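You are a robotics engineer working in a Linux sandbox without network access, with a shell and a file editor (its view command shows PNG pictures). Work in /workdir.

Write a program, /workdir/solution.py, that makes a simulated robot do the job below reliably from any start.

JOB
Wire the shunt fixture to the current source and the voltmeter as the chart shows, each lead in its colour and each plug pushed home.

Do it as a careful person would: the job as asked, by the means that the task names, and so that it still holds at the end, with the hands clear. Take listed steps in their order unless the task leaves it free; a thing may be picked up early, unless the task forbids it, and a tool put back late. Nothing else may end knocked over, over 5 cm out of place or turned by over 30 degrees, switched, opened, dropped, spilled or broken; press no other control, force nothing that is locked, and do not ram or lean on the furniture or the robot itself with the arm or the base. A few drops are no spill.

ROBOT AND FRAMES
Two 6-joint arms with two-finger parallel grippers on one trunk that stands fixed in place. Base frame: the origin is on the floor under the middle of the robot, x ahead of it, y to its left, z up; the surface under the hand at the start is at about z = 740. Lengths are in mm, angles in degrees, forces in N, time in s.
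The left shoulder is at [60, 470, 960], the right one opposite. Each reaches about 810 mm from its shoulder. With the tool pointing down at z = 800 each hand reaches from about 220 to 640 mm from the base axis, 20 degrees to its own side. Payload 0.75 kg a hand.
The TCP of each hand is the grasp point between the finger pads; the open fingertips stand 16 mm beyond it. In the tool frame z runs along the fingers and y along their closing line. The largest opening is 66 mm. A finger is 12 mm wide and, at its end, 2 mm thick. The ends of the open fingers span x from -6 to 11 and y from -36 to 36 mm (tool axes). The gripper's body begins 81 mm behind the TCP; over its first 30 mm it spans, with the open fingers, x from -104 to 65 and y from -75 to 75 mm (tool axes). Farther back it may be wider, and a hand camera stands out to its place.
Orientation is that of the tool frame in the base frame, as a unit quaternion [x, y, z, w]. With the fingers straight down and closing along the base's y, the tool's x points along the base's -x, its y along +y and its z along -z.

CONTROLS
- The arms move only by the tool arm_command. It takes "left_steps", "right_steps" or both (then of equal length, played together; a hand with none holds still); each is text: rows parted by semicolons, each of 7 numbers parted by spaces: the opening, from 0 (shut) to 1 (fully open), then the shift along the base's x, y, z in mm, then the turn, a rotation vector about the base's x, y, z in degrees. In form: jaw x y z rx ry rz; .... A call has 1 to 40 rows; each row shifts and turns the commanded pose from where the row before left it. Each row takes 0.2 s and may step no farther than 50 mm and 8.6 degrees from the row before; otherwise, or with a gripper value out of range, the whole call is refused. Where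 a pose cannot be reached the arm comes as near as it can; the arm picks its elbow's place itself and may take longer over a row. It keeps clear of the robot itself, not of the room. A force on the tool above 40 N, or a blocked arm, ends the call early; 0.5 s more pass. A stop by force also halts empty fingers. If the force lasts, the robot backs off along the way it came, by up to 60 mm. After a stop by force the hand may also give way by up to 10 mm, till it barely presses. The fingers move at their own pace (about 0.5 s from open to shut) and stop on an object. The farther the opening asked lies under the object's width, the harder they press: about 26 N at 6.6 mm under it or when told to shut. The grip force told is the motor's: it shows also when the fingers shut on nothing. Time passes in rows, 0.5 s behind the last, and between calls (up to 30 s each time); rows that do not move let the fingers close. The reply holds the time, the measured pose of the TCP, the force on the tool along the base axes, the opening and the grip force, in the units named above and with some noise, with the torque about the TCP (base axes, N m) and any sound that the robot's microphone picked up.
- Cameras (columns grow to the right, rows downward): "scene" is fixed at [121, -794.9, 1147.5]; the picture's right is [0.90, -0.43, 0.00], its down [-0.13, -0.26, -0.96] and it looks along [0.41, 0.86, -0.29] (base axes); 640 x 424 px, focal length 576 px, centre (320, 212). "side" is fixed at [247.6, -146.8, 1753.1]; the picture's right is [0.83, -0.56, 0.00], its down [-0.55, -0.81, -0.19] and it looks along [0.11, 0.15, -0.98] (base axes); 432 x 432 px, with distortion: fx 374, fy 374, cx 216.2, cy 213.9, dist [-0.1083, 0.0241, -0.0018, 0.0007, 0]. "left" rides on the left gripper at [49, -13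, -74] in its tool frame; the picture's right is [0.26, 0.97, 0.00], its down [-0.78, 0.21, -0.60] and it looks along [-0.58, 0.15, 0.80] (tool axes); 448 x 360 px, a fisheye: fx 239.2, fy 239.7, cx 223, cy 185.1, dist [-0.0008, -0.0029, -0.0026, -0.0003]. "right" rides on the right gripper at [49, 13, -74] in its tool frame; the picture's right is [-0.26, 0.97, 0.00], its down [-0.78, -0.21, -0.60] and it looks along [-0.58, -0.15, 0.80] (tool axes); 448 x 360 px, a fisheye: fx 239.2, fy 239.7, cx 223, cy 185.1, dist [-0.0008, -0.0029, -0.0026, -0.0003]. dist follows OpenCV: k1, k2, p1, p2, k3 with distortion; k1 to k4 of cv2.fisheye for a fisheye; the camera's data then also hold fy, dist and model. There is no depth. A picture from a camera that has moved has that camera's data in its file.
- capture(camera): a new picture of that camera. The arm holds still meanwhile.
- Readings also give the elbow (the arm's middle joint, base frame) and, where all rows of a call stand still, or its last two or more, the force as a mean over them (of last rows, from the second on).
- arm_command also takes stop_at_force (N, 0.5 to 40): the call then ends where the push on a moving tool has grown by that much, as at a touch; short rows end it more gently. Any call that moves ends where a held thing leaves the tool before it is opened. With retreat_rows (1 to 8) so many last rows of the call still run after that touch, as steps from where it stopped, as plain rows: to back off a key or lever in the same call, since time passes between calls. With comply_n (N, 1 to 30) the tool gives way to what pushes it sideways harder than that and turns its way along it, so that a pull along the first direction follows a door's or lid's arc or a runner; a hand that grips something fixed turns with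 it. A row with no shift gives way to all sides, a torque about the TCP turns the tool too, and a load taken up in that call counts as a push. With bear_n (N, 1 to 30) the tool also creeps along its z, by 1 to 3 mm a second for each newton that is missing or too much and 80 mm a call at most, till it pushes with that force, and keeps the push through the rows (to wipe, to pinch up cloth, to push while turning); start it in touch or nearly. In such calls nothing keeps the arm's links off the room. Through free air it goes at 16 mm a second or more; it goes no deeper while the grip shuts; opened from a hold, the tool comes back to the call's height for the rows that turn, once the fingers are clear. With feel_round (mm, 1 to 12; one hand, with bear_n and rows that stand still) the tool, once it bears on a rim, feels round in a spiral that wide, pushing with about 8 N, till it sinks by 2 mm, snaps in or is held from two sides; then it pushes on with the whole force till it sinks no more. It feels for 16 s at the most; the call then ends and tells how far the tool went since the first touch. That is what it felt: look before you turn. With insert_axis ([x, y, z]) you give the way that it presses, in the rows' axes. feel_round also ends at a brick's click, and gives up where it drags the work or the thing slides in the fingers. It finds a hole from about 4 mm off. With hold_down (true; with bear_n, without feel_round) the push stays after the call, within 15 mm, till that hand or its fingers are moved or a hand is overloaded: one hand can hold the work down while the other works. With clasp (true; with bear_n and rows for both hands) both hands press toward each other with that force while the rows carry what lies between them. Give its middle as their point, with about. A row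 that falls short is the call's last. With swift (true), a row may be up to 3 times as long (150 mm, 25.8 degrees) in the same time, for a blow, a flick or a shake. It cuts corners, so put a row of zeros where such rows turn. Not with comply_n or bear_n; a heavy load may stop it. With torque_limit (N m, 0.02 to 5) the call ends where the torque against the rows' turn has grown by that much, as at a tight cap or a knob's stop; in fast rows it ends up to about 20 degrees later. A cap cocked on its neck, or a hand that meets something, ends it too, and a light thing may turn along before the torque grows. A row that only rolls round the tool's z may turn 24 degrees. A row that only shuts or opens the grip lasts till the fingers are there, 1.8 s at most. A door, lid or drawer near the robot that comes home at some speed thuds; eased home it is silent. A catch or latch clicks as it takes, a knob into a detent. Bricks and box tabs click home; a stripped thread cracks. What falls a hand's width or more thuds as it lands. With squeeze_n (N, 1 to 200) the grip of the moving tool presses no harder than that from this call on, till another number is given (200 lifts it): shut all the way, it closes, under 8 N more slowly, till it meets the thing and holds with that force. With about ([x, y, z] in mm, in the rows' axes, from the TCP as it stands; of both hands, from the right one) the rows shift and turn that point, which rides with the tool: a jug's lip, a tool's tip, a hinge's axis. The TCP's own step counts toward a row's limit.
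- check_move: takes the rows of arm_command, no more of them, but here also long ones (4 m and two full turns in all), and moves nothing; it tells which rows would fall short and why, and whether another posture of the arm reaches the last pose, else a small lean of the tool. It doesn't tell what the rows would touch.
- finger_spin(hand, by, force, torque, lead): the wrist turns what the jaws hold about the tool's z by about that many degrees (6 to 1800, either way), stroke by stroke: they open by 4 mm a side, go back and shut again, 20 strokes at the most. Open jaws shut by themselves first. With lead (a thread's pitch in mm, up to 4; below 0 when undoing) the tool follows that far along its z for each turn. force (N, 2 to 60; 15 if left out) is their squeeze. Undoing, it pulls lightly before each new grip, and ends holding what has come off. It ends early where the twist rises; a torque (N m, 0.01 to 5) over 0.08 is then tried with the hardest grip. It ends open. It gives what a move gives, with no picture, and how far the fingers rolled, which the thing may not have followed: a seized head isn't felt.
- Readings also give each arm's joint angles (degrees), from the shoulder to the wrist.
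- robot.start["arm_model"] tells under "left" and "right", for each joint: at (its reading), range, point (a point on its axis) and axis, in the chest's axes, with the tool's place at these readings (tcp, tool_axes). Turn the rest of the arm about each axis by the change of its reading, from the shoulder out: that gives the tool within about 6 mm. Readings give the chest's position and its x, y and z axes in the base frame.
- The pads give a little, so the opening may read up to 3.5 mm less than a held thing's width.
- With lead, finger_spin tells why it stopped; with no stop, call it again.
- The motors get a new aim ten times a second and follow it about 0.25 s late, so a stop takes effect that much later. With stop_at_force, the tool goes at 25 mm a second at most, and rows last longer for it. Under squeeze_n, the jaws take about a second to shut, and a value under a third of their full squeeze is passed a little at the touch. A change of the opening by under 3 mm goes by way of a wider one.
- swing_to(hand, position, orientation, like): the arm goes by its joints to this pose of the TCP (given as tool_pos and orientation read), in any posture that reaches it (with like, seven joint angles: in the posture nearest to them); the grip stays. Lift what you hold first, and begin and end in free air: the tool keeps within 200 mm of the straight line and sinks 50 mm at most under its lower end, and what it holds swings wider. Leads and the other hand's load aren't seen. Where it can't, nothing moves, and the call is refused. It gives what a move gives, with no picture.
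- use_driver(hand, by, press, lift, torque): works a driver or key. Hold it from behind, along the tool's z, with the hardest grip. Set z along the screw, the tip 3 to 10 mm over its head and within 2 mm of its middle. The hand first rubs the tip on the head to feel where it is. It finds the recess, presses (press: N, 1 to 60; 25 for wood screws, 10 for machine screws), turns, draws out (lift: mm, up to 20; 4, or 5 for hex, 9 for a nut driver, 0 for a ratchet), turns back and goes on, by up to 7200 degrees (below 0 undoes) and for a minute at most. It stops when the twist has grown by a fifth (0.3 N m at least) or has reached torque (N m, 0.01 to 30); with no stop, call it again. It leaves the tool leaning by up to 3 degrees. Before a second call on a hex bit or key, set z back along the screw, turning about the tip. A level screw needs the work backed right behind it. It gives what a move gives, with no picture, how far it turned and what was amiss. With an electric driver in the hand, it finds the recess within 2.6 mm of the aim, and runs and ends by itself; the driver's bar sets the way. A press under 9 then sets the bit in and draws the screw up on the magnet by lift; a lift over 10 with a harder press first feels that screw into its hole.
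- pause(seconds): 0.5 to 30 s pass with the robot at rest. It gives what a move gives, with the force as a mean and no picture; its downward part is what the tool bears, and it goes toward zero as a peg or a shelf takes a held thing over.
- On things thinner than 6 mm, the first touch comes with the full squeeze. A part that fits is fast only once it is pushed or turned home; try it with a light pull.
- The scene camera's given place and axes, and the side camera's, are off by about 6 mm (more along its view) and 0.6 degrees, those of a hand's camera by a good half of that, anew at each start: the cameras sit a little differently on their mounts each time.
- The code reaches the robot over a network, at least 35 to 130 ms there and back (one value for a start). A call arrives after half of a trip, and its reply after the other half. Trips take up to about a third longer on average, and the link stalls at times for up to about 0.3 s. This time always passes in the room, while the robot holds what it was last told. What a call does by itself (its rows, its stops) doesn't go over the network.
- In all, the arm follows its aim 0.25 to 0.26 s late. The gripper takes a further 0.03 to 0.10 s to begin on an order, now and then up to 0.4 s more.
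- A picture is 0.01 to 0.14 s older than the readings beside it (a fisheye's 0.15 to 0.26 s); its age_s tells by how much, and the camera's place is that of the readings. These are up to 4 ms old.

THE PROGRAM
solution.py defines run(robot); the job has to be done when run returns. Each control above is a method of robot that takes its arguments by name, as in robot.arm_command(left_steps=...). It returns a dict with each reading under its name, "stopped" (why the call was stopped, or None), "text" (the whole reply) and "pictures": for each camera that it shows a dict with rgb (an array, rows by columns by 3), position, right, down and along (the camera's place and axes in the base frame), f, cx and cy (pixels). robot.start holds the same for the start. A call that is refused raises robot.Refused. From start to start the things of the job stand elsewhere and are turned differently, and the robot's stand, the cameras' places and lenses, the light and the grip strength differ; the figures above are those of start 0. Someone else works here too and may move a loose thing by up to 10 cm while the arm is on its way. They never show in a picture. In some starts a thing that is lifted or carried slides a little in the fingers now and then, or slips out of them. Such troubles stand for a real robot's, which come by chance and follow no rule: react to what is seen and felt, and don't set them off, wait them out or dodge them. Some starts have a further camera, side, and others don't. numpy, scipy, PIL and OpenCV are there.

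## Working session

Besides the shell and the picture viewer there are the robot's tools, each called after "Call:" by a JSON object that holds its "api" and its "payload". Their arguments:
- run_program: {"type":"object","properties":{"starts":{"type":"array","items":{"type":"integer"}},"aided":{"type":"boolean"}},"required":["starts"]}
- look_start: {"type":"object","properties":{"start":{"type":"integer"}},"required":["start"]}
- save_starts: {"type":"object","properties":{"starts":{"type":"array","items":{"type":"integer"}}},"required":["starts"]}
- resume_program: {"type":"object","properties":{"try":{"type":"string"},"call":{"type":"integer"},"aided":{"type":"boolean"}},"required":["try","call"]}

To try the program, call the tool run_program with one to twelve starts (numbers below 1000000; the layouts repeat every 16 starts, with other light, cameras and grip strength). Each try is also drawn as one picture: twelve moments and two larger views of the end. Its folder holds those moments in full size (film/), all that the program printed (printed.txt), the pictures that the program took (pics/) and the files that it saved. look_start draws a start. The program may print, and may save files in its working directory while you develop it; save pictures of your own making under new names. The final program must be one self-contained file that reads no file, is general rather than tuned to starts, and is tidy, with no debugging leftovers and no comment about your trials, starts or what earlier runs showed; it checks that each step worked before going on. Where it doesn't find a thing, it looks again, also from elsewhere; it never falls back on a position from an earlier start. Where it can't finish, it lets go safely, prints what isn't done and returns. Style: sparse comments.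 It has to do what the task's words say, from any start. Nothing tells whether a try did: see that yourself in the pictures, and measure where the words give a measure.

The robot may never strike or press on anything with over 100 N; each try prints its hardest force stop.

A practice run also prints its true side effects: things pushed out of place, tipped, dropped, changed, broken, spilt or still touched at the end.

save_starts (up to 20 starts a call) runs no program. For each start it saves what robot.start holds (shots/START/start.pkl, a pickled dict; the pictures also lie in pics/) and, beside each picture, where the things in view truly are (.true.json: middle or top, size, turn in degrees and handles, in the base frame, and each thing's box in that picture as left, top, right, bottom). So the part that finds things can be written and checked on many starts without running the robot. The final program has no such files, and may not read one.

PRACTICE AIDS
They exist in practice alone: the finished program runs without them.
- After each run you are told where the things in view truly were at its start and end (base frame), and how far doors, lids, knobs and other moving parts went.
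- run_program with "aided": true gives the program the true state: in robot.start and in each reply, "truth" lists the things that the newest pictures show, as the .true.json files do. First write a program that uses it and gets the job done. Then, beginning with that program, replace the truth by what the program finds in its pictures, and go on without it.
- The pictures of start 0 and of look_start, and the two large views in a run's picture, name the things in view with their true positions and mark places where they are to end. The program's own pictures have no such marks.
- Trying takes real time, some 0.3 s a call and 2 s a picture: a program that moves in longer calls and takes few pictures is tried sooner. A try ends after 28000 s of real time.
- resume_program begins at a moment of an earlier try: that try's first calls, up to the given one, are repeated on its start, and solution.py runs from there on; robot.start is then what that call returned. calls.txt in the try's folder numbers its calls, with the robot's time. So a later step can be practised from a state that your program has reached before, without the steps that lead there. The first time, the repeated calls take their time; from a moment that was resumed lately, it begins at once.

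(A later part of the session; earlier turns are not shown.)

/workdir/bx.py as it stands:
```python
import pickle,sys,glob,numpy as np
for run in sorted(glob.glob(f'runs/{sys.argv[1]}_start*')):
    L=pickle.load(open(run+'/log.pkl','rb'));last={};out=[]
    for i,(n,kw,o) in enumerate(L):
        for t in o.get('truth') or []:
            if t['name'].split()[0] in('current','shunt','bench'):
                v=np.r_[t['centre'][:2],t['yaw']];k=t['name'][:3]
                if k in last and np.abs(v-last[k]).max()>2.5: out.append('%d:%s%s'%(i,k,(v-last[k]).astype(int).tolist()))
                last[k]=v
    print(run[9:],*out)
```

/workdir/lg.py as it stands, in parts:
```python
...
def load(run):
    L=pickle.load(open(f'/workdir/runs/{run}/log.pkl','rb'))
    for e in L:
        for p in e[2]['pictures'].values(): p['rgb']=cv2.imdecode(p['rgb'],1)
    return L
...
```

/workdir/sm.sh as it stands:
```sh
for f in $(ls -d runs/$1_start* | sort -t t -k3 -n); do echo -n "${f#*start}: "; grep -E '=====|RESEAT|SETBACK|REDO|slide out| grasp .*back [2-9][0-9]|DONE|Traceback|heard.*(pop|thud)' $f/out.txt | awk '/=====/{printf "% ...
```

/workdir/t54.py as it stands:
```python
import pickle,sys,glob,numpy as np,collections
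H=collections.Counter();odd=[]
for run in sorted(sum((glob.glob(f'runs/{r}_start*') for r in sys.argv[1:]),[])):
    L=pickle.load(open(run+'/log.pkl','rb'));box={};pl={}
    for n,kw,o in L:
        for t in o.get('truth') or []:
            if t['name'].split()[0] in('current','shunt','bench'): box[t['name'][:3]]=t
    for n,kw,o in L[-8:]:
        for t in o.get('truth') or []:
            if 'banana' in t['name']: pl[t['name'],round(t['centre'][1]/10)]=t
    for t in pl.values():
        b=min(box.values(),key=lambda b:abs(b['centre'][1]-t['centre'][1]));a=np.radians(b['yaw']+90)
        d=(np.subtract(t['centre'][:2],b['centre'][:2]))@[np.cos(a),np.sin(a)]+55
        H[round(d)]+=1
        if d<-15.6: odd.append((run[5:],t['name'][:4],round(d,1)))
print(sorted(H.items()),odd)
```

Call:
{"api": "run_program", "payload": {"starts": [34,42,28,30,70,71,57,52,53,50,58,73], "aided": true}}

```text
start 34: the program ran to its end; ended at 976 s after 505 calls; force stops 0; side effects: none; picture: runs/018_start34/film.png
truly, at the start (base frame, mm): red patch lead middle [286.0, -66.0, 743.0]; red banana plug middle [403.0, -57.0, 746.0], turned -97.0 degrees; red banana plug middle [397.0, -104.0, 746.0], turned -97.0 degrees; black patch lead middle [318.0, 150.0, 743.0]; black banana plug middle [422.0, 210.0, 746.0], turned -67.0 degrees; black banana plug middle [432.0, 165.0, 746.0], turned -70.0 degrees; yellow patch lead middle [269.0, -153.0, 743.0]; yellow banana plug middle [385.0, -170.0, 746.0], turned -110.0 degrees; yellow banana plug middle [368.0, -215.0, 746.0], turned -110.0 degrees; blue patch lead middle [300.0, 63.0, 745.0]; blue banana plug middle [421.0, 71.0, 746.0], turned 97.0 degrees; blue banana plug middle [403.0, 43.0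, 747.0], turned 70.0 degrees; brass thumb nut middle [365.0, 287.0, 750.0], turned -90.0 degrees; bench voltmeter middle [543.0, -168.0, 787.0], turned -93.0 degrees; brass thumb nut middle [420.0, 287.0, 750.0], turned -90.0 degrees; current source middle [553.0, 145.0, 787.0], turned -90.0 degrees
truly, at the end (base frame, mm): red patch lead middle [377.0, 56.0, 754.0]; red banana plug middle [483.0, 107.0, 776.0], turned -90.0 degrees; red banana plug middle [483.0, 47.0, 776.0], turned -90.0 degrees; black patch lead middle [383.0, 38.0, 760.0]; black banana plug middle [484.0, 145.0, 776.0], turned -90.0 degrees; black banana plug middle [484.0, -67.0, 776.0], turned -90.0 degrees; yellow patch lead middle [369.0, -53.0, 759.0]; yellow banana plug middle [484.0, 9.0, 776.0], turned -90.0 degrees; yellow banana plug middle [474.0, -126.0, 776.0], turned -93.0 degrees; blue patch lead middle [431.0, -42.0, 764.0]; blue banana plug middle [484.0, -29.0, 776.0], turned 91.0 degrees; blue banana plug middle [474.0, -164.0, 776.0], turned 86.0 degrees; brass thumb nut middle [365.0, 287.0, 750.0], turned -90.0 degrees; steel pillar middle [380.0, 340.0, 752.0], turned -90.0 degrees; brass thumb nut middle [420.0, 287.0, 750.0], turned -90.0 degrees; steel pillar middle [430.0, 340.0, 752.0], turned -90.0 degrees
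All eight plugs are home.

start 42: the program ran to its end; ended at 1015 s after 524 calls; force stops 0; side effects: none; picture: runs/018_start42/film.png
truly, at the start (base frame, mm): red patch lead middle [315.0, -49.0, 743.0]; red banana plug middle [431.0, -22.0, 746.0], turned -82.0 degrees; red banana plug middle [430.0, -69.0, 746.0], turned -93.0 degrees; black patch lead middle [289.0, 221.0, 743.0]; black banana plug middle [396.0, 172.0, 746.0], turned -126.0 degrees; black banana plug middle [368.0, 133.0, 746.0], turned -126.0 degrees; yellow patch lead middle [315.0, -125.0, 744.0]; yellow banana plug middle [428.0, -162.0, 746.0], turned -114.0 degrees; yellow banana plug middle [403.0, -199.0, 746.0], turned -118.0 degrees; blue patch lead middle [279.0, 2.0, 744.0]; blue banana plug middle [380.0, 64.0, 746.0], turned -69.0 degrees; blue banana plug middle [395.0, 19.0, 746.0], turned -74.0 degrees; current source middle [534.0, 150.0, 787.0], turned -88.0 degrees; brass thumb nut middle [365.0, 287.0, 750.0], turned -90.0 degrees; brass thumb nut middle [420.0, 287.0, 750.0], turned -90.0 degrees; shunt fixture middle [553.0, -10.0, 797.0], turned -90.0 degrees
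truly, at the end (base frame, mm): red patch lead middle [363.0, 67.0, 757.0]; red banana plug middle [466.0, 110.0, 776.0], turned -88.0 degrees; red banana plug middle [484.0, 47.0, 776.0], turned -90.0 degrees; black patch lead middle [373.0, 35.0, 762.0]; black banana plug middle [465.0, 148.0, 776.0], turned -88.0 degrees; black banana plug middle [483.0, -67.0, 776.0], turned -91.0 degrees; yellow patch lead middle [373.0, -59.0, 758.0]; yellow banana plug middle [483.0, 9.0, 776.0], turned -90.0 degrees; yellow banana plug middle [484.0, -127.0, 776.0], turned -90.0 degrees; blue patch lead middle [373.0, -97.0, 760.0]; blue banana plug middle [484.0, -29.0, 776.0], turned -90.0 degrees; blue banana plug middle [484.0, -165.0, 776.0], turned -90.0 degrees; brass thumb nut middle [365.0, 287.0, 750.0], turned -90.0 degrees; steel pillar middle [380.0, 340.0, 752.0], turned -90.0 degrees; brass thumb nut middle [420.0, 287.0, 750.0], turned -90.0 degrees; steel pillar middle [430.0, 340.0, 752.0], turned -90.0 degrees
Trying again: something lies in the way of the fingers
All eight plugs are home.

start 28: the program ran to its end; ended at 1024 s after 518 calls; force stops 0; side effects: none; picture: runs/018_start28/film.png
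truly, at the start (base frame, mm): red patch lead middle [292.0, -50.0, 743.0]; red banana plug middle [409.0, -48.0, 746.0], turned -101.0 degrees; red banana plug middle [400.0, -95.0, 746.0], turned -101.0 degrees; black patch lead middle [315.0, 126.0, 743.0]; black banana plug middle [408.0, 200.0, 746.0], turned -63.0 degrees; black banana plug middle [428.0, 156.0, 746.0], turned -64.0 degrees; yellow patch lead middle [249.0, -176.0, 743.0]; yellow banana plug middle [363.0, -147.0, 746.0], turned -88.0 degrees; yellow banana plug middle [365.0, -195.0, 746.0], turned -88.0 degrees; blue patch lead middle [314.0, 3.0, 746.0]; blue banana plug middle [416.0, 52.0, 746.0], turned 120.0 degrees; blue banana plug middle [425.0, 26.0, 747.0], turned 99.0 degrees; brass thumb nut middle [365.0, 287.0, 750.0], turned -90.0 degrees; brass thumb nut middle [420.0, 287.0, 750.0], turned -90.0 degrees; current source middle [553.0, 145.0, 787.0], turned -90.0 degrees; brass thumb nut middle [475.0, 287.0, 750.0], turned -90.0 degrees
truly, at the end (base frame, mm): red patch lead middle [373.0, 74.0, 756.0]; red banana plug middle [484.0, 107.0, 776.0], turned -90.0 degrees; red banana plug middle [484.0, 47.0, 776.0], turned -90.0 degrees; black patch lead middle [387.0, 24.0, 758.0]; black banana plug middle [484.0, 145.0, 776.0], turned -89.0 degrees; black banana plug middle [484.0, -67.0, 776.0], turned -90.0 degrees; yellow patch lead middle [381.0, -64.0, 761.0]; yellow banana plug middle [484.0, 9.0, 776.0], turned -90.0 degrees; yellow banana plug middle [497.0, -132.0, 776.0], turned -89.0 degrees; blue patch lead middle [399.0, -85.0, 761.0]; blue banana plug middle [483.0, -29.0, 776.0], turned 90.0 degrees; blue banana plug middle [497.0, -170.0, 776.0],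 turned 90.0 degrees; brass thumb nut middle [365.0, 287.0, 750.0], turned -90.0 degrees; steel pillar middle [380.0, 340.0, 752.0], turned -90.0 degrees; brass thumb nut middle [420.0, 287.0, 750.0], turned -90.0 degrees; steel pillar middle [430.0, 340.0, 752.0], turned -90.0 degrees
All eight plugs are home.

start 30: the program ran to its end; ended at 1343 s after 644 calls; force stops 0; side effects: none; picture: runs/018_start30/film.png
truly, at the start (base frame, mm): red patch lead middle [285.0, -148.0, 743.0]; red banana plug middle [388.0, -92.0, 746.0], turned -73.0 degrees; red banana plug middle [402.0, -138.0, 746.0], turned -73.0 degrees; black patch lead middle [266.0, 88.0, 743.0]; black banana plug middle [370.0, 143.0, 746.0], turned -74.0 degrees; black banana plug middle [383.0, 96.0, 746.0], turned -74.0 degrees; yellow patch lead middle [283.0, -225.0, 743.0]; yellow banana plug middle [398.0, -203.0, 746.0], turned -91.0 degrees; yellow banana plug middle [397.0, -251.0, 746.0], turned -91.0 degrees; blue patch lead middle [328.0, 8.0, 743.0]; blue banana plug middle [446.0, 15.0, 746.0], turned -99.0 degrees; blue banana plug middle [439.0, -33.0, 746.0], turned -99.0 degrees; bench voltmeter middle [558.0, -220.0, 787.0], turned -95.0 degrees; brass thumb nut middle [365.0, 237.0, 750.0], turned -90.0 degrees; brass thumb nut middle [420.0, 237.0, 750.0], turned -90.0 degrees; current source middle [553.0, 95.0, 787.0], turned -90.0 degrees
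truly, at the end (base frame, mm): red patch lead middle [382.0, -5.0, 759.0]; red banana plug middle [484.0, 57.0, 776.0], turned -89.0 degrees; red banana plug middle [485.0, -2.0, 776.0], turned -90.0 degrees; black patch lead middle [384.0, -18.0, 759.0]; black banana plug middle [484.0, 95.0, 775.0], turned -90.0 degrees; black banana plug middle [484.0, -116.0, 776.0], turned -91.0 degrees; yellow patch lead middle [378.0, -106.0, 758.0]; yellow banana plug middle [485.0, -40.0, 776.0], turned -90.0 degrees; yellow banana plug middle [492.0, -176.0, 776.0], turned -95.0 degrees; blue patch lead middle [386.0, -119.0, 754.0]; blue banana plug middle [484.0, -78.0, 776.0], turned -91.0 degrees; blue banana plug middle [489.0, -214.0, 776.0], turned -95.0 degrees; brass thumb nut middle [365.0, 237.0, 750.0], turned -90.0 degrees; steel pillar middle [380.0, 290.0, 752.0], turned -90.0 degrees; red test board middle [310.0, 360.0, 748.0], turned -94.0 degrees; brass thumb nut middle [420.0, 237.0, 750.0], turned -90.0 degrees
Trying again: the blue lead is caught on the way
Trying again: the blue plug is not where it was, or out of reach
Trying again: the fingers did not close on the lead alone
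All eight plugs are home.

start 70: the program ran to its end; ended at 875 s after 458 calls; force stops 0; side effects: none; picture: runs/018_start70/film.png
truly, at the start (base frame, mm): red patch lead middle [261.0, -40.0, 743.0]; red banana plug middle [375.0, -11.0, 746.0], turned -88.0 degrees; red banana plug middle [377.0, -59.0, 746.0], turned -88.0 degrees; black patch lead middle [225.0, 128.0, 742.0]; black banana plug middle [341.0, 146.0, 746.0], turned -93.0 degrees; black banana plug middle [339.0, 99.0, 746.0], turned -93.0 degrees; yellow patch lead middle [291.0, -146.0, 743.0]; yellow banana plug middle [405.0, -175.0, 746.0], turned -116.0 degrees; yellow banana plug middle [384.0, -218.0, 746.0], turned -116.0 degrees; blue patch lead middle [313.0, 65.0, 743.0]; blue banana plug middle [429.0, 90.0, 746.0], turned -91.0 degrees; blue banana plug middle [428.0, 42.0, 746.0], turned -91.0 degrees; brass thumb nut middle [365.0, 287.0, 750.0], turned -90.0 degrees; bench voltmeter middle [553.0, -165.0, 787.0], turned -90.0 degrees; brass thumb nut middle [420.0, 287.0, 750.0], turned -90.0 degrees; shunt fixture middle [553.0, -10.0, 797.0], turned -90.0 degrees
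truly, at the end (base frame, mm): red patch lead middle [377.0, 49.0, 757.0]; red banana plug middle [484.0, 107.0, 776.0], turned -90.0 degrees; red banana plug middle [483.0, 47.0, 776.0], turned -89.0 degrees; black patch lead middle [385.0, 46.0, 760.0]; black banana plug middle [483.0, 145.0, 776.0], turned -90.0 degrees; black banana plug middle [484.0, -67.0, 776.0], turned -91.0 degrees; yellow patch lead middle [372.0, -56.0, 763.0]; yellow banana plug middle [483.0, 9.0, 776.0], turned -90.0 degrees; yellow banana plug middle [483.0, -127.0, 776.0], turned -90.0 degrees; blue patch lead middle [383.0, -66.0, 760.0]; blue banana plug middle [484.0, -29.0, 776.0], turned -90.0 degrees; blue banana plug middle [484.0, -165.0, 776.0], turned -91.0 degrees; brass thumb nut middle [365.0, 287.0, 750.0], turned -90.0 degrees; steel pillar middle [380.0, 340.0, 752.0], turned -90.0 degrees; brass thumb nut middle [420.0, 287.0, 750.0], turned -90.0 degrees; steel pillar middle [430.0, 340.0, 752.0], turned -90.0 degrees
All eight plugs are home.

start 71: the program ran to its end; ended at 1027 s after 530 calls; force stops 0; side effects: none; picture: runs/018_start71/film.png
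truly, at the start (base frame, mm): red patch lead middle [324.0, -110.0, 743.0]; red banana plug middle [434.0, -69.0, 746.0], turned -81.0 degrees; red banana plug middle [442.0, -116.0, 746.0], turned -81.0 degrees; black patch lead middle [270.0, 154.0, 743.0]; black banana plug middle [377.0, 202.0, 746.0], turned -78.0 degrees; black banana plug middle [387.0, 155.0, 746.0], turned -78.0 degrees; yellow patch lead middle [363.0, -211.0, 743.0]; yellow banana plug middle [467.0, -156.0, 746.0], turned -74.0 degrees; yellow banana plug middle [480.0, -202.0, 746.0], turned -74.0 degrees; blue patch lead middle [302.0, 42.0, 743.0]; blue banana plug middle [419.0, 30.0, 746.0], turned -108.0 degrees; blue banana plug middle [404.0, -16.0, 746.0], turned -108.0 degrees; shunt fixture middle [553.0, -10.0, 797.0], turned -90.0 degrees; bench voltmeter middle [585.0, -170.0, 787.0], turned -89.0 degrees; brass thumb nut middle [365.0, 287.0, 750.0], turned -90.0 degrees; current source middle [537.0, 150.0, 787.0], turned -87.0 degrees
truly, at the end (base frame, mm): red patch lead middle [364.0, 67.0, 757.0]; red banana plug middle [470.0, 108.0, 776.0], turned -86.0 degrees; red banana plug middle [483.0, 47.0, 776.0], turned -90.0 degrees; black patch lead middle [374.0, 34.0, 762.0]; black banana plug middle [468.0, 146.0, 776.0], turned -87.0 degrees; black banana plug middle [483.0, -67.0, 776.0], turned -91.0 degrees; yellow patch lead middle [391.0, -74.0, 758.0]; yellow banana plug middle [483.0, 9.0, 776.0], turned -90.0 degrees; yellow banana plug middle [516.0, -133.0, 776.0], turned -89.0 degrees; blue patch lead middle [391.0, -108.0, 759.0]; blue banana plug middle [484.0, -29.0, 776.0], turned -90.0 degrees; blue banana plug middle [516.0, -171.0, 776.0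], turned -89.0 degrees; brass thumb nut middle [365.0, 287.0, 750.0], turned -90.0 degrees; steel pillar middle [380.0, 340.0, 752.0], turned -90.0 degrees; brass thumb nut middle [420.0, 287.0, 750.0], turned -90.0 degrees; steel pillar middle [430.0, 340.0, 752.0], turned -90.0 degrees
All eight plugs are home.

start 57: the program ran to its end; ended at 909 s after 484 calls; force stops 0; side effects: none; picture: runs/018_start57/film.png
truly, at the start (base frame, mm): red patch lead middle [288.0, -112.0, 743.0]; red banana plug middle [396.0, -65.0, 746.0], turned -79.0 degrees; red banana plug middle [406.0, -113.0, 746.0], turned -79.0 degrees; black patch lead middle [250.0, 174.0, 743.0]; black banana plug middle [366.0, 155.0, 746.0], turned -111.0 degrees; black banana plug middle [349.0, 110.0, 746.0], turned -111.0 degrees; yellow patch lead middle [312.0, -228.0, 743.0]; yellow banana plug middle [418.0, -177.0, 746.0], turned -76.0 degrees; yellow banana plug middle [429.0, -224.0, 746.0], turned -76.0 degrees; blue patch lead middle [319.0, 63.0, 743.0]; blue banana plug middle [435.0, 86.0, 746.0], turned -91.0 degrees; blue banana plug middle [434.0, 38.0, 746.0], turned -91.0 degrees; brass thumb nut middle [365.0, 287.0, 750.0], turned -90.0 degrees; current source middle [553.0, 145.0, 787.0], turned -90.0 degrees; brass thumb nut middle [420.0, 287.0, 750.0], turned -90.0 degrees; shunt fixture middle [553.0, -10.0, 797.0], turned -90.0 degrees
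truly, at the end (base frame, mm): red patch lead middle [373.0, 63.0, 758.0]; red banana plug middle [484.0, 107.0, 776.0], turned -90.0 degrees; red banana plug middle [484.0, 47.0, 776.0], turned -90.0 degrees; black patch lead middle [383.0, 39.0, 758.0]; black banana plug middle [484.0, 145.0, 776.0], turned -90.0 degrees; black banana plug middle [484.0, -66.0, 776.0], turned -91.0 degrees; yellow patch lead middle [373.0, -56.0, 760.0]; yellow banana plug middle [484.0, 9.0, 776.0], turned -90.0 degrees; yellow banana plug middle [483.0, -127.0, 776.0], turned -90.0 degrees; blue patch lead middle [375.0, -84.0, 758.0]; blue banana plug middle [484.0, -29.0, 776.0], turned -90.0 degrees; blue banana plug middle [484.0, -165.0, 776.0], turned -91.0 degrees; brass thumb nut middle [365.0, 287.0, 750.0], turned -90.0 degrees; steel pillar middle [380.0, 340.0, 752.0], turned -90.0 degrees; brass thumb nut middle [420.0, 287.0, 750.0], turned -90.0 degrees; steel pillar middle [430.0, 340.0, 752.0], turned -90.0 degrees
All eight plugs are home.

start 52: the program ran to its end; ended at 1117 s after 582 calls; force stops 0; side effects: none; picture: runs/018_start52/film.png
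truly, at the start (base frame, mm): red patch lead middle [332.0, -68.0, 744.0]; red banana plug middle [448.0, -90.0, 746.0], turned -115.0 degrees; red banana plug middle [430.0, -131.0, 746.0], turned -113.0 degrees; black patch lead middle [314.0, 103.0, 743.0]; black banana plug middle [429.0, 126.0, 746.0], turned -91.0 degrees; black banana plug middle [428.0, 78.0, 746.0], turned -91.0 degrees; yellow patch lead middle [287.0, -204.0, 743.0]; yellow banana plug middle [404.0, -214.0, 746.0], turned -107.0 degrees; yellow banana plug middle [391.0, -260.0, 746.0], turned -107.0 degrees; blue patch lead middle [281.0, -70.0, 743.0]; blue banana plug middle [369.0, 8.0, 747.0], turned -62.0 degrees; blue banana plug middle [397.0, -38.0, 746.0], turned -64.0 degrees; brass thumb nut middle [365.0, 237.0, 750.0], turned -90.0 degrees; current source middle [540.0, 97.0, 787.0], turned -88.0 degrees; brass thumb nut middle [420.0, 237.0, 750.0], turned -90.0 degrees; bench voltmeter middle [553.0, -215.0, 787.0], turned -90.0 degrees
truly, at the end (base frame, mm): red patch lead middle [424.0, -45.0, 769.0]; red banana plug middle [473.0, 56.0, 776.0], turned -87.0 degrees; red banana plug middle [485.0, -2.0, 776.0], turned -90.0 degrees; black patch lead middle [376.0, -15.0, 759.0]; black banana plug middle [471.0, 95.0, 776.0], turned -89.0 degrees; black banana plug middle [484.0, -116.0, 776.0], turned -91.0 degrees; yellow patch lead middle [376.0, -107.0, 754.0]; yellow banana plug middle [485.0, -40.0, 776.0], turned -90.0 degrees; yellow banana plug middle [486.0, -176.0, 776.0], turned -91.0 degrees; blue patch lead middle [414.0, -136.0, 760.0]; blue banana plug middle [484.0, -78.0, 776.0], turned -91.0 degrees; blue banana plug middle [485.0, -213.0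, 776.0], turned -92.0 degrees; brass thumb nut middle [365.0, 237.0, 750.0], turned -90.0 degrees; steel pillar middle [380.0, 290.0, 752.0], turned -90.0 degrees; red test board middle [310.0, 360.0, 748.0], turned -94.0 degrees; white retaining cap middle [250.0, 389.0, 748.0], turned -90.0 degrees
All eight plugs are home.

start 53: the program ran to its end; ended at 1015 s after 525 calls; force stops 0; side effects: none; picture: runs/018_start53/film.png
truly, at the start (base frame, mm): red patch lead middle [273.0, -87.0, 743.0]; red banana plug middle [375.0, -29.0, 746.0], turned -72.0 degrees; red banana plug middle [390.0, -74.0, 746.0], turned -72.0 degrees; black patch lead middle [316.0, 132.0, 743.0]; black banana plug middle [428.0, 169.0, 746.0], turned -83.0 degrees; black banana plug middle [433.0, 121.0, 746.0], turned -83.0 degrees; yellow patch lead middle [278.0, -164.0, 743.0]; yellow banana plug middle [391.0, -132.0, 746.0], turned -86.0 degrees; yellow banana plug middle [394.0, -180.0, 746.0], turned -86.0 degrees; blue patch lead middle [331.0, 21.0, 743.0]; blue banana plug middle [439.0, 70.0, 746.0], turned -78.0 degrees; blue banana plug middle [449.0, 23.0, 746.0], turned -78.0 degrees; brass thumb nut middle [365.0, 287.0, 750.0], turned -90.0 degrees; current source middle [548.0, 148.0, 787.0], turned -88.0 degrees; bench voltmeter middle [553.0, -165.0, 787.0], turned -90.0 degrees; brass thumb nut middle [420.0, 287.0, 750.0], turned -90.0 degrees
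truly, at the end (base frame, mm): red patch lead middle [377.0, 48.0, 758.0]; red banana plug middle [480.0, 107.0, 776.0], turned -87.0 degrees; red banana plug middle [486.0, 49.0, 776.0], turned -90.0 degrees; black patch lead middle [383.0, 45.0, 758.0]; black banana plug middle [477.0, 145.0, 776.0], turned -87.0 degrees; black banana plug middle [484.0, -65.0, 776.0], turned -91.0 degrees; yellow patch lead middle [374.0, -53.0, 761.0]; yellow banana plug middle [485.0, 11.0, 776.0], turned -91.0 degrees; yellow banana plug middle [484.0, -127.0, 776.0], turned -91.0 degrees; blue patch lead middle [383.0, -66.0, 759.0]; blue banana plug middle [484.0, -27.0, 776.0], turned -91.0 degrees; blue banana plug middle [484.0, -165.0, 776.0], turned -91.0 degrees; brass thumb nut middle [365.0, 287.0, 750.0], turned -90.0 degrees; steel pillar middle [380.0, 340.0, 752.0], turned -90.0 degrees; brass thumb nut middle [420.0, 287.0, 750.0], turned -90.0 degrees; steel pillar middle [430.0, 340.0, 752.0], turned -90.0 degrees
All eight plugs are home.

start 50: the program ran to its end; ended at 987 s after 508 calls; force stops 0; side effects: none; picture: runs/018_start50/film.png
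truly, at the start (base frame, mm): red patch lead middle [286.0, -66.0, 743.0]; red banana plug middle [403.0, -57.0, 746.0], turned -97.0 degrees; red banana plug middle [397.0, -104.0, 746.0], turned -97.0 degrees; black patch lead middle [318.0, 150.0, 743.0]; black banana plug middle [422.0, 210.0, 746.0], turned -67.0 degrees; black banana plug middle [432.0, 165.0, 746.0], turned -70.0 degrees; yellow patch lead middle [269.0, -153.0, 743.0]; yellow banana plug middle [385.0, -170.0, 746.0], turned -110.0 degrees; yellow banana plug middle [368.0, -215.0, 746.0], turned -110.0 degrees; blue patch lead middle [300.0, 63.0, 745.0]; blue banana plug middle [421.0, 71.0, 746.0], turned 97.0 degrees; blue banana plug middle [403.0, 43.0, 747.0], turned 70.0 degrees; current source middle [553.0, 145.0, 787.0], turned -90.0 degrees; brass thumb nut middle [365.0, 287.0, 750.0], turned -90.0 degrees; brass thumb nut middle [420.0, 287.0, 750.0], turned -90.0 degrees; shunt fixture middle [553.0, -10.0, 797.0], turned -90.0 degrees
truly, at the end (base frame, mm): red patch lead middle [370.0, 80.0, 759.0]; red banana plug middle [484.0, 107.0, 776.0], turned -90.0 degrees; red banana plug middle [484.0, 47.0, 776.0], turned -90.0 degrees; black patch lead middle [383.0, 36.0, 760.0]; black banana plug middle [484.0, 145.0, 776.0], turned -90.0 degrees; black banana plug middle [484.0, -66.0, 776.0], turned -91.0 degrees; yellow patch lead middle [369.0, -52.0, 761.0]; yellow banana plug middle [484.0, 9.0, 776.0], turned -90.0 degrees; yellow banana plug middle [476.0, -126.0, 776.0], turned -93.0 degrees; blue patch lead middle [380.0, -93.0, 761.0]; blue banana plug middle [483.0, -29.0, 776.0], turned 90.0 degrees; blue banana plug middle [474.0, -164.0, 776.0],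 turned 86.0 degrees; brass thumb nut middle [365.0, 287.0, 750.0], turned -90.0 degrees; steel pillar middle [380.0, 340.0, 752.0], turned -90.0 degrees; brass thumb nut middle [420.0, 287.0, 750.0], turned -90.0 degrees; steel pillar middle [430.0, 340.0, 752.0], turned -90.0 degrees
All eight plugs are home.

start 58: the program ran to its end; ended at 964 s after 497 calls; force stops 0; side effects: none; picture: runs/018_start58/film.png
truly, at the start (base frame, mm): red patch lead middle [315.0, -49.0, 743.0]; red banana plug middle [431.0, -22.0, 746.0], turned -82.0 degrees; red banana plug middle [430.0, -69.0, 746.0], turned -93.0 degrees; black patch lead middle [289.0, 221.0, 743.0]; black banana plug middle [396.0, 172.0, 746.0], turned -126.0 degrees; black banana plug middle [368.0, 133.0, 746.0], turned -126.0 degrees; yellow patch lead middle [315.0, -125.0, 744.0]; yellow banana plug middle [428.0, -162.0, 746.0], turned -114.0 degrees; yellow banana plug middle [403.0, -199.0, 746.0], turned -118.0 degrees; blue patch lead middle [279.0, 2.0, 744.0]; blue banana plug middle [380.0, 64.0, 746.0], turned -69.0 degrees; blue banana plug middle [395.0, 19.0, 746.0], turned -74.0 degrees; brass thumb nut middle [365.0, 287.0, 750.0], turned -90.0 degrees; current source middle [534.0, 150.0, 787.0], turned -88.0 degrees; bench voltmeter middle [553.0, -165.0, 787.0], turned -90.0 degrees; brass thumb nut middle [420.0, 287.0, 750.0], turned -90.0 degrees
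truly, at the end (base frame, mm): red patch lead middle [382.0, 31.0, 766.0]; red banana plug middle [467.0, 110.0, 776.0], turned -87.0 degrees; red banana plug middle [484.0, 47.0, 776.0], turned -90.0 degrees; black patch lead middle [375.0, 26.0, 761.0]; black banana plug middle [465.0, 148.0, 776.0], turned -88.0 degrees; black banana plug middle [483.0, -67.0, 776.0], turned -90.0 degrees; yellow patch lead middle [374.0, -58.0, 756.0]; yellow banana plug middle [484.0, 9.0, 776.0], turned -89.0 degrees; yellow banana plug middle [483.0, -127.0, 776.0], turned -90.0 degrees; blue patch lead middle [374.0, -87.0, 761.0]; blue banana plug middle [483.0, -29.0, 776.0], turned -90.0 degrees; blue banana plug middle [484.0, -165.0, 776.0], turned -90.0 degrees; brass thumb nut middle [365.0, 287.0, 750.0], turned -90.0 degrees; steel pillar middle [380.0, 340.0, 752.0], turned -90.0 degrees; brass thumb nut middle [420.0, 287.0, 750.0], turned -90.0 degrees; steel pillar middle [430.0, 340.0, 752.0], turned -90.0 degrees
All eight plugs are home.

start 73: the program ran to its end; ended at 938 s after 482 calls; force stops 0; side effects: none; picture: runs/018_start73/film.png
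truly, at the start (base frame, mm): red patch lead middle [288.0, -112.0, 743.0]; red banana plug middle [396.0, -65.0, 746.0], turned -79.0 degrees; red banana plug middle [406.0, -113.0, 746.0], turned -79.0 degrees; black patch lead middle [250.0, 174.0, 743.0]; black banana plug middle [366.0, 155.0, 746.0], turned -111.0 degrees; black banana plug middle [349.0, 110.0, 746.0], turned -111.0 degrees; yellow patch lead middle [312.0, -228.0, 743.0]; yellow banana plug middle [418.0, -177.0, 746.0], turned -76.0 degrees; yellow banana plug middle [429.0, -224.0, 746.0], turned -76.0 degrees; blue patch lead middle [319.0, 63.0, 743.0]; blue banana plug middle [435.0, 86.0, 746.0], turned -91.0 degrees; blue banana plug middle [434.0, 38.0, 746.0], turned -91.0 degrees; bench voltmeter middle [553.0, -165.0, 787.0], turned -90.0 degrees; shunt fixture middle [553.0, -10.0, 797.0], turned -90.0 degrees; brass thumb nut middle [365.0, 287.0, 750.0], turned -90.0 degrees; brass thumb nut middle [420.0, 287.0, 750.0], turned -90.0 degrees
truly, at the end (base frame, mm): red patch lead middle [372.0, 64.0, 757.0]; red banana plug middle [484.0, 107.0, 776.0], turned -90.0 degrees; red banana plug middle [484.0, 47.0, 776.0], turned -90.0 degrees; black patch lead middle [383.0, 38.0, 758.0]; black banana plug middle [484.0, 145.0, 776.0], turned -90.0 degrees; black banana plug middle [484.0, -66.0, 776.0], turned -91.0 degrees; yellow patch lead middle [373.0, -56.0, 761.0]; yellow banana plug middle [484.0, 9.0, 776.0], turned -90.0 degrees; yellow banana plug middle [484.0, -127.0, 776.0], turned -90.0 degrees; blue patch lead middle [375.0, -84.0, 758.0]; blue banana plug middle [484.0, -29.0, 776.0], turned -90.0 degrees; blue banana plug middle [484.0, -165.0, 776.0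], turned -91.0 degrees; brass thumb nut middle [365.0, 287.0, 750.0], turned -90.0 degrees; steel pillar middle [380.0, 340.0, 752.0], turned -90.0 degrees; brass thumb nut middle [420.0, 287.0, 750.0], turned -90.0 degrees; steel pillar middle [430.0, 340.0, 752.0], turned -90.0 degrees
All eight plugs are home.
```

```bash
cd /workdir; cp -r src src_v8; python3 bx.py 018; python3 t54.py 018 | tail -20; bash sm.sh 018 | cut -c1-260 | tail -50
```

```text
start28
start30
start34
start42
start50
start52
start53
start57
start58
start70
start71
start73
[(-16, 2), (-15, 23), (-14, 68), (-13, 3)] [('018_start34', 'yell', np.float64(-16.1)), ('018_start53', 'blac', np.float64(-16.1))]
28: 47:PLUS(ll) 95:A(ll) 144:D(lr) 226:MINUS(ll) 272:C(ll) [tug56] 344:COM(rr) 398:B(rr) 452:VOLTS(rr) [515 DONE] 
30: 64:PLUS(rl) 142:A(rr) 188:C(rr) 241:COM(rr) [tug36] [261 SETBACK] 273:COM(rr) [tug26] [302 SETBACK] 312:COM(rr) [tug41] [332 SETBACK] 378:COM(rr) 427:B(rr) 479:VOLTS(rr) 526:D(rr) 579:MINUS(ll) [641 DONE] 
34: 47:COM(rr) 97:C(rr) 150:PLUS(ll) 203:A(rr) 256:D(lr) 339:MINUS(ll) 386:B(rr) 439:VOLTS(rr) [502 DONE] 
42: 48:PLUS(ll) 95:A(ll) 144:B(rr) 194:VOLTS(rr) 240:COM(rr) 292:C(rr) [307 SETBACK] 320:C(rr) 368:D(lr) 452:MINUS(ll) [522 DONE] 
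50: 46:COM(rr) 98:C(rr) 149:PLUS(ll) 202:A(rr) 257:D(lr) 340:MINUS(ll) 385:B(rr) 439:VOLTS(rr) [505 DONE] 
52: 64:PLUS(rl) 141:A(rr) 190:B(rr) 242:VOLTS(rr) 289:COM(rr) [341 RESEAT] 367:C(rr) 421:D(lr) 507:MINUS(ll) [579 DONE] 
53: 46:COM(lr) 121:C(rr) 169:D(lr) 249:MINUS(ll) 293:PLUS(ll) 347:A(rr) 400:B(rr) 453:VOLTS(rr) [523 DONE] 
57: 47:COM(rr) 99:C(rr) 147:D(lr) 228:MINUS(ll) 275:PLUS(ll) 325:A(rr) 374:B(rr) 425:VOLTS(rr) [482 DONE] 
58: 48:PLUS(ll) 94:A(ll) 142:B(rr) 192:VOLTS(rr) 238:COM(rr) 290:C(rr) 341:D(lr) 423:MINUS(ll) [495 DONE] 
70: 47:COM(rr) 98:C(rr) 145:D(rr) 196:MINUS(ll) 242:PLUS(ll) 296:A(ll) 347:B(rr) 399:VOLTS(rr) [456 DONE] 
71: 46:PLUS(rl) 125:A(rr) 173:B(rr) 228:VOLTS(rr) 274:COM(rr) 328:C(rr) 377:D(lr) 459:MINUS(ll) [528 DONE] 
73: 46:COM(rr) 98:C(rr) 146:D(lr) 224:MINUS(ll) 272:PLUS(ll) 322:A(rr) 371:B(rr) 422:VOLTS(rr) [479 DONE] 
```

View /workdir/runs/018_start52/film.png

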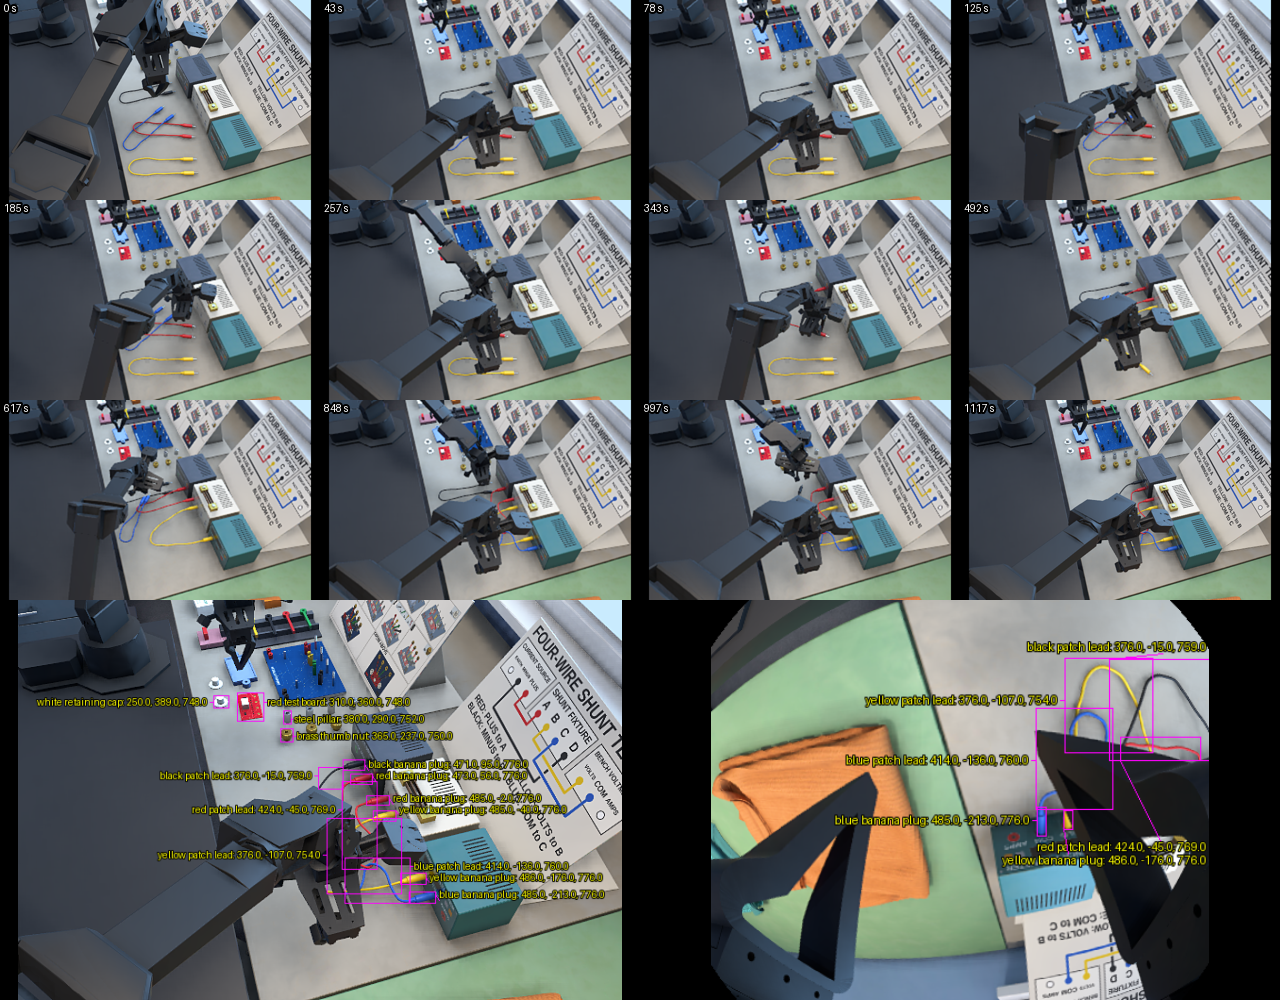

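```bash
cd /workdir && grep -E "push|check|heard" runs/018_start34/out.txt | tail -22 | cut -c1-200; echo; grep -E "check MINUS|=====" runs/018_start53/out.txt | cut -c1-200;  awk '$1>=270 && $1<=295' runs/018_start53/out.txt | grep -E "push|check|heard" | cut -c1-200; tail -14 runs/018_start53/out.txt | cut -c1-200
```

```text
372 push 14 9.5 [14.69 -0.2  -0.44] T [-14.    0.   -0.1] yaw 0 tilt 91 box [553.0, 145.0] snap
378 check MINUS [ 1.66 -0.28  0.1   0.48  0.44] 0.42 T [-14.    0.   -0.1] yaw 0 tilt 90 box [553.0, 145.0]
420 push 4 1 [ 4.09 -0.27  0.09] T [-24.    0.   -0.1] yaw 1 tilt 90 box [553.0, -10.0] 
421 push 8 4.5 [ 8.94 -0.44 -0.02] T [-19.    0.   -0.1] yaw 1 tilt 90 box [553.0, -10.0] 
422 push 12 7.5 [12.08 -0.27 -0.33] T [-16.    0.   -0.1] yaw 0 tilt 90 box [553.0, -10.0] 
423 heard snap
423 push 14 9.5 [14.5   0.05 -0.54] T [-14.    0.   -0.1] yaw 0 tilt 90 box [553.0, -10.0] snap
429 check B [-0.35  0.07 -0.03  2.36 -0.13] 0.86 T [-14.    0.   -0.1] yaw 1 tilt 89 box [553.0, -10.0]
469 push 4 1 [ 3.45 -0.39 -0.08] T [-26.1  -0.2  -0.1] yaw 0 tilt 90 box [543.0, -168.0] 
470 push 8 4.5 [ 8.03 -0.3   0.16] T [-21.1   0.1  -0.1] yaw 1 tilt 90 box [543.0, -168.0] 
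471 push 12 7.5 [10.3  -0.17 -0.35] T [-19.1   0.2  -0.1] yaw 0 tilt 90 box [543.0, -168.0] 
472 heard snap
472 push 14 9.5 [13.68 -0.08 -0.3 ] T [-16.1  -0.7  -0.1] yaw 0 tilt 90 box [543.0, -168.0] snap
478 check VOLTS [-0.73 -0.08 -0.   -0.14 -0.06] 0.81 T [-16.1   0.3  -0.1] yaw 0 tilt 90 box [543.0, -168.0]
480 check COM [ 0.5   0.14  0.01 -0.78 -0.1 ] 0.87 T [-14.1   0.4  -0.1] yaw -1 tilt 90 box [543.0, -168.0]
482 check VOLTS [-0.66 -0.13 -0.02 -0.19 -0.15] 0.83 T [-16.1   0.3  -0.1] yaw 0 tilt 90 box [543.0, -168.0]
485 check D [-0.18  0.45 -0.07 -0.88 -0.14] 0.78 T [-14.    0.   -0.1] yaw 0 tilt 91 box [553.0, -10.0]
489 check C [-0.14 -0.29 -0.01  0.69 -0.2 ] 0.83 T [-14.    0.   -0.1] yaw 1 tilt 90 box [553.0, -10.0]
492 check B [ 0.26 -0.31 -0.03  0.3  -0.1 ] 0.84 T [-14.    0.   -0.1] yaw 0 tilt 90 box [553.0, -10.0]
495 check A [-1.29 -0.37 -0.08  0.52 -0.22] 0.85 T [-15.    0.   -0.1] yaw 0 tilt 90 box [553.0, -10.0]
500 check PLUS [-0.26  0.16 -0.05  0.52 -0.18] 0.81 T [-15.    0.   -0.1] yaw 0 tilt 90 box [553.0, 145.0]
502 check MINUS [ 1.52 -0.48  0.05 -0.07  0.25] 0.39 T [-14.    0.   -0.1] yaw 0 tilt 90 box [553.0, 145.0]

46 ===== COM [445.82  25.53 745.59  10.54  -3.4 ] left right
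121 ===== C [415.84  51.36 745.61  44.56  -1.09] right right
169 ===== D [428.22 124.14 745.53   6.67  -2.68] left right
249 ===== MINUS [401.64 147.58 746.16  55.42   0.12] left left
285 check MINUS [ 1.79 -0.18  0.09  0.35  0.37] 0.32 T [-16.1  -0.5  -0.1] yaw 1 tilt 91 box [548.0, 148.0]
293 ===== PLUS [372.67 -27.52 745.58  16.98  -1.65] left left
347 ===== A [386.83 -87.97 745.63 -54.34  -3.22] right right
400 ===== B [ 389.52 -130.21  746.01    5.02   -1.33] right right
453 ===== VOLTS [ 394.79 -173.59  745.87  -53.14   -2.64] right right
523 check MINUS [ 1.98 -0.29  0.06 -0.22  0.23] 0.4 T [-16.1  -0.5  -0.1] yaw 1 tilt 90 box [548.0, 148.0]
277 push 4 1 [ 3.68  0.   -0.51] T [-25.1  -0.2  -1.1] yaw 0 tilt 91 box [548.0, 148.0] 
278 push 8 4.5 [ 8.22  0.22 -0.49] T [-21.1  -0.3  -0.1] yaw 0 tilt 91 box [548.0, 148.0] 
279 push 12 7.5 [10.64  0.18 -0.59] T [-19.1  -0.4  -0.1] yaw 1 tilt 91 box [548.0, 148.0] 
280 heard snap
280 push 14 9.5 [13.22  0.42 -0.8 ] T [-16.1  -0.5  -0.1] yaw 0 tilt 91 box [548.0, 148.0] snap
285 check MINUS [ 1.79 -0.18  0.09  0.35  0.37] 0.32 T [-16.1  -0.5  -0.1] yaw 1 tilt 91 box [548.0, 148.0]
503 check D [ 0.52  0.44 -0.12 -0.52 -0.27] 0.8 T [-14.    0.8  -0.1] yaw 0 tilt 90 box [554.0, -10.0]
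507 sight SHUNT FIXTURE 0.93 0.93 [ 0.65 -0.05  0.  ] 0.2
507 check C [-0.67  0.23 -0.02 -0.55 -0.09] 0.81 T [-14.7   0.8  -0.1] yaw 0 tilt 91 box [554.0, -10.0]
511 sight SHUNT FIXTURE 0.94 0.94 [0.28 0.05 0.  ] -0.1
511 check B [ 0.15  0.1  -0.07 -0.59 -0.15] 0.85 T [-14.4   0.8  -0.1] yaw 0 tilt 90 box [554.0, -10.0]
515 sight SHUNT FIXTURE 0.93 0.93 [-0.03 -0.1   0.  ] -0.4
515 check A [-0.59 -0.42 -0.07  1.09 -0.33] 0.85 T [-14.    0.8  -0.1] yaw 1 tilt 90 box [554.0, -10.0]
517 MOVE miss [ 2.84  1.75 17.08]
521 sight CURRENT SOURCE 0.94 0.94 [ 0.2  -0.98  0.  ] -0.1
521 check PLUS [1.52 0.15 0.1  0.53 0.33] 0.83 T [-14.4  -0.6  -0.1] yaw 1 tilt 90 box [548.0, 148.0]
523 sight CURRENT SOURCE 0.94 0.94 [0.3  0.71 0.  ] 0.1
523 check MINUS [ 1.98 -0.29  0.06 -0.22  0.23] 0.4 T [-16.1  -0.5  -0.1] yaw 1 tilt 90 box [548.0, 148.0]
523 DONE
525 real 1982.0625307559967 cpu 242.449350674 pictures 105
```

```bash
cd /workdir && awk '$1>=325 && $1<=367' runs/018_start52/out.txt | grep -E "push|check|heard|RESEAT|grip" | cut -c1-200; for r in runs/01[4678]_start{2,18,34,50}; do [ -f $r/out.txt ] && echo $r && grep -E "check (VOLTS|COM)" $r/out.txt | tail -2 | cut -c1-150; done; for r in runs/01[4678]_start{5,21,37,53}; do [ -f $r/out.txt ] && echo $r && grep -E "check (PLUS|MINUS)" $r/out.txt | tail -2 | cut -c1-150; done; python3 - <<'EOF'
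import pickle
L=pickle.load(open('runs/018_start34/log.pkl','rb'))
for t in L[482][2]['truth']:
    if 'plug' in t['name'] or 'volt' in t['name']: print(t)
EOF
```

```text
331 push 4 1 [ 3.79  0.2  -1.44] T [-24.    0.   -2.1] yaw 0 tilt 94 box [553.0, -215.0] 
332 push 8 4.5 [ 7.3   0.19 -1.27] T [-20.    0.   -2.1] yaw 0 tilt 94 box [553.0, -215.0] 
333 push 12 7.5 [ 8.62  1.02 -3.1 ] T [-20.    1.   -3.1] yaw 0 tilt 97 box [553.0, -215.0] 
334 push 14 9.5 [ 9.35  1.47 -3.65] T [-19.    1.   -3.1] yaw -1 tilt 97 box [553.0, -215.0] 
335 push 14 11 [10.95  1.96 -3.26] T [-19.   -0.3  -3.1] yaw 0 tilt 97 box [554.0, -215.0] 
336 push 14 12.5 [11.36  1.97 -3.14] T [-19.   -0.3  -3.1] yaw 0 tilt 97 box [554.0, -215.0] 
341 check COM [-4.75  1.06  0.03 -2.44  0.17] 0.79 T [-19.    0.7  -0.1] yaw -2 tilt 90 box [554.0, -215.0]
341 RESEAT COM
349 grip [-0.08  0.74 -0.69] 11.3
350 push 12 7.5 [10.21  0.83 -0.46] T [-18.    0.7  -0.1] yaw -1 tilt 89 box [554.0, -215.0] 
351 push 14 9.5 [12.45  1.05 -0.56] T [-16.   -0.2  -0.1] yaw 0 tilt 89 box [554.0, -215.0] 
352 heard snap
352 push 14 11 [14.39  0.8  -0.45] T [-14.   -0.2  -0.1] yaw 0 tilt 89 box [554.0, -215.0] snap
358 check COM [ 0.66  0.34  0.01 -1.06 -0.05] 0.85 T [-14.   -0.2  -0.1] yaw -1 tilt 90 box [554.0, -215.0]
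runs/014_start18
623 check COM [ 0.29  0.35  0.01 -1.14 -0.03] 0.85 T [-14.1   0.4  -0.1] yaw -1 tilt 90 box [543.0, -168.0]
625 check VOLTS [ 0.69 -0.08 -0.01 -0.59 -0.  ] 0.88 T [-14.1   0.4  -0.1] yaw 0 tilt 90 box [543.0, -168.0]
runs/018_start34
480 check COM [ 0.5   0.14  0.01 -0.78 -0.1 ] 0.87 T [-14.1   0.4  -0.1] yaw -1 tilt 90 box [543.0, -168.0]
482 check VOLTS [-0.66 -0.13 -0.02 -0.19 -0.15] 0.83 T [-16.1   0.3  -0.1] yaw 0 tilt 90 box [543.0, -168.0]
runs/018_start50
482 check COM [ 0.56  0.14  0.01 -0.71 -0.13] 0.81 T [-14.1   0.4  -0.1] yaw -1 tilt 90 box [543.0, -168.0]
484 check VOLTS [ 1.18 -0.29  0.   -0.18 -0.11] 0.83 T [-14.1   0.4  -0.1] yaw 0 tilt 89 box [543.0, -168.0]
runs/014_start21
552 check PLUS [-0.44  0.32 -0.07  0.12 -0.28] 0.84 T [-15.4  -0.6  -0.1] yaw 0 tilt 91 box [548.0, 148.0]
554 check MINUS [ 2.07 -0.07  0.07  0.38  0.33] 0.38 T [-15.1  -0.6  -0.1] yaw 1 tilt 90 box [548.0, 148.0]
runs/016_start21
503 check PLUS [-0.75  0.01 -0.05  0.74 -0.09] 0.83 T [-15.4  -0.6  -0.1] yaw 1 tilt 90 box [548.0, 148.0]
505 check MINUS [ 2.22 -0.06  0.1   0.83  0.38] 0.38 T [-14.1  -0.6  -0.1] yaw 0 tilt 91 box [548.0, 148.0]
runs/017_start37
514 check PLUS [0.5  0.07 0.01 0.71 0.06] 0.81 T [-14.4  -0.6  -0.1] yaw 1 tilt 91 box [548.0, 148.0]
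516 check MINUS [ 2.24 -0.35  0.06  0.47  0.26] 0.4 T [-15.1  -0.6  -1.1] yaw 1 tilt 91 box [548.0, 148.0]
runs/018_start53
521 check PLUS [1.52 0.15 0.1  0.53 0.33] 0.83 T [-14.4  -0.6  -0.1] yaw 1 tilt 90 box [548.0, 148.0]
523 check MINUS [ 1.98 -0.29  0.06 -0.22  0.23] 0.4 T [-16.1  -0.5  -0.1] yaw 1 tilt 90 box [548.0, 148.0]
{'name': 'red banana plug', 'centre': [483.0, 107.0, 776.0], 'size': [12.0, 12.0, 56.0], 'yaw': -90.0, 'tilt': 90, 'foot_top_z': [769.0, 783.0]}
{'name': 'red banana plug', 'centre': [483.0, 47.0, 776.0], 'size': [12.0, 12.0, 56.0], 'yaw': -90.0, 'tilt': 90, 'foot_top_z': [767.0, 784.0]}
{'name': 'black banana plug', 'centre': [484.0, 145.0, 776.0], 'size': [12.0, 12.0, 56.0], 'yaw': -90.0, 'tilt': 90, 'foot_top_z': [769.0, 783.0]}
{'name': 'black banana plug', 'centre': [484.0, -67.0, 776.0], 'size': [12.0, 12.0, 56.0], 'yaw': -90.0, 'tilt': 91, 'foot_top_z': [769.0, 783.0]}
{'name': 'yellow banana plug', 'centre': [484.0, 9.0, 776.0], 'size': [12.0, 12.0, 56.0], 'yaw': -90.0, 'tilt': 90, 'foot_top_z': [769.0, 783.0]}
{'name': 'yellow banana plug', 'centre': [474.0, -126.0, 776.0], 'size': [12.0, 12.0, 56.0], 'yaw': -93.0, 'tilt': 90, 'foot_top_z': [769.0, 783.0]}
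{'name': 'blue banana plug', 'centre': [484.0, -29.0, 776.0], 'size': [12.0, 12.0, 56.0], 'yaw': 91.0, 'tilt': 90, 'foot_top_z': [768.0, 784.0]}
{'name': 'blue banana plug', 'centre': [474.0, -164.0, 776.0], 'size': [12.0, 12.0, 56.0], 'yaw': 86.0, 'tilt': 90, 'foot_top_z': [769.0, 783.0]}
{'name': 'bench voltmeter', 'centre': [543.0, -168.0, 787.0], 'size': [135.0, 110.0, 95.0], 'yaw': -93.0, 'tilt': 0, 'foot_top_z': [740.0, 835.0]}
```

```bash
cd /workdir && sed -n 470,476p runs/018_start34/calls.txt | cut -c1-220; cat > solution.py <<'EOF'
def run(robot):
    def show(r):
        print(r['right_tool_pos'], r['right_wrist_force'], r.get('heard'), [(t['name'][:6], t['centre'], t['yaw']) for t in r.get('truth') or [] if 'volt' in t['name'] or ('plug' in t['name'] and t['centre'][1] < -100)])
    show(robot.start)
    for i in range(6):
        show(robot.arm_command(right_steps='0 2.5 0 0 0 0 0; 0 0 0 0 0 0 0; 0 0 0 0 0 0 0'))
    for i in range(8):
        show(robot.arm_command(right_steps='0 -4 0 0 0 0 0; 0 0 0 0 0 0 0; 0 0 0 0 0 0 0'))
EOF
python3 - <<'EOF'
import pickle
L=pickle.load(open('/workdir/runs/018_start34/log.pkl','rb'))
for i in range(470,475): print(i, L[i][0], L[i][2].get('t'), L[i][2].get('heard'), L[i][2]['right_tool_pos'])
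EOF
```

```text
470 921.1 s arm_command
471 922.7 s arm_command
472 924.4 s arm_command
473 926.0 s arm_command
474 927.4 s arm_command
475 929.2 s arm_command
476 930.8 s arm_command
470 arm_command 921.1 None [462.5, -140.6, 786.0]
471 arm_command 922.7 None [464.8, -140.3, 785.8]
472 arm_command 924.4 snap [468.2, -140.5, 785.7]
473 arm_command 926.0 None [468.1, -140.9, 785.8]
474 arm_command 927.4 None [468.3, -141.0, 785.9]
```

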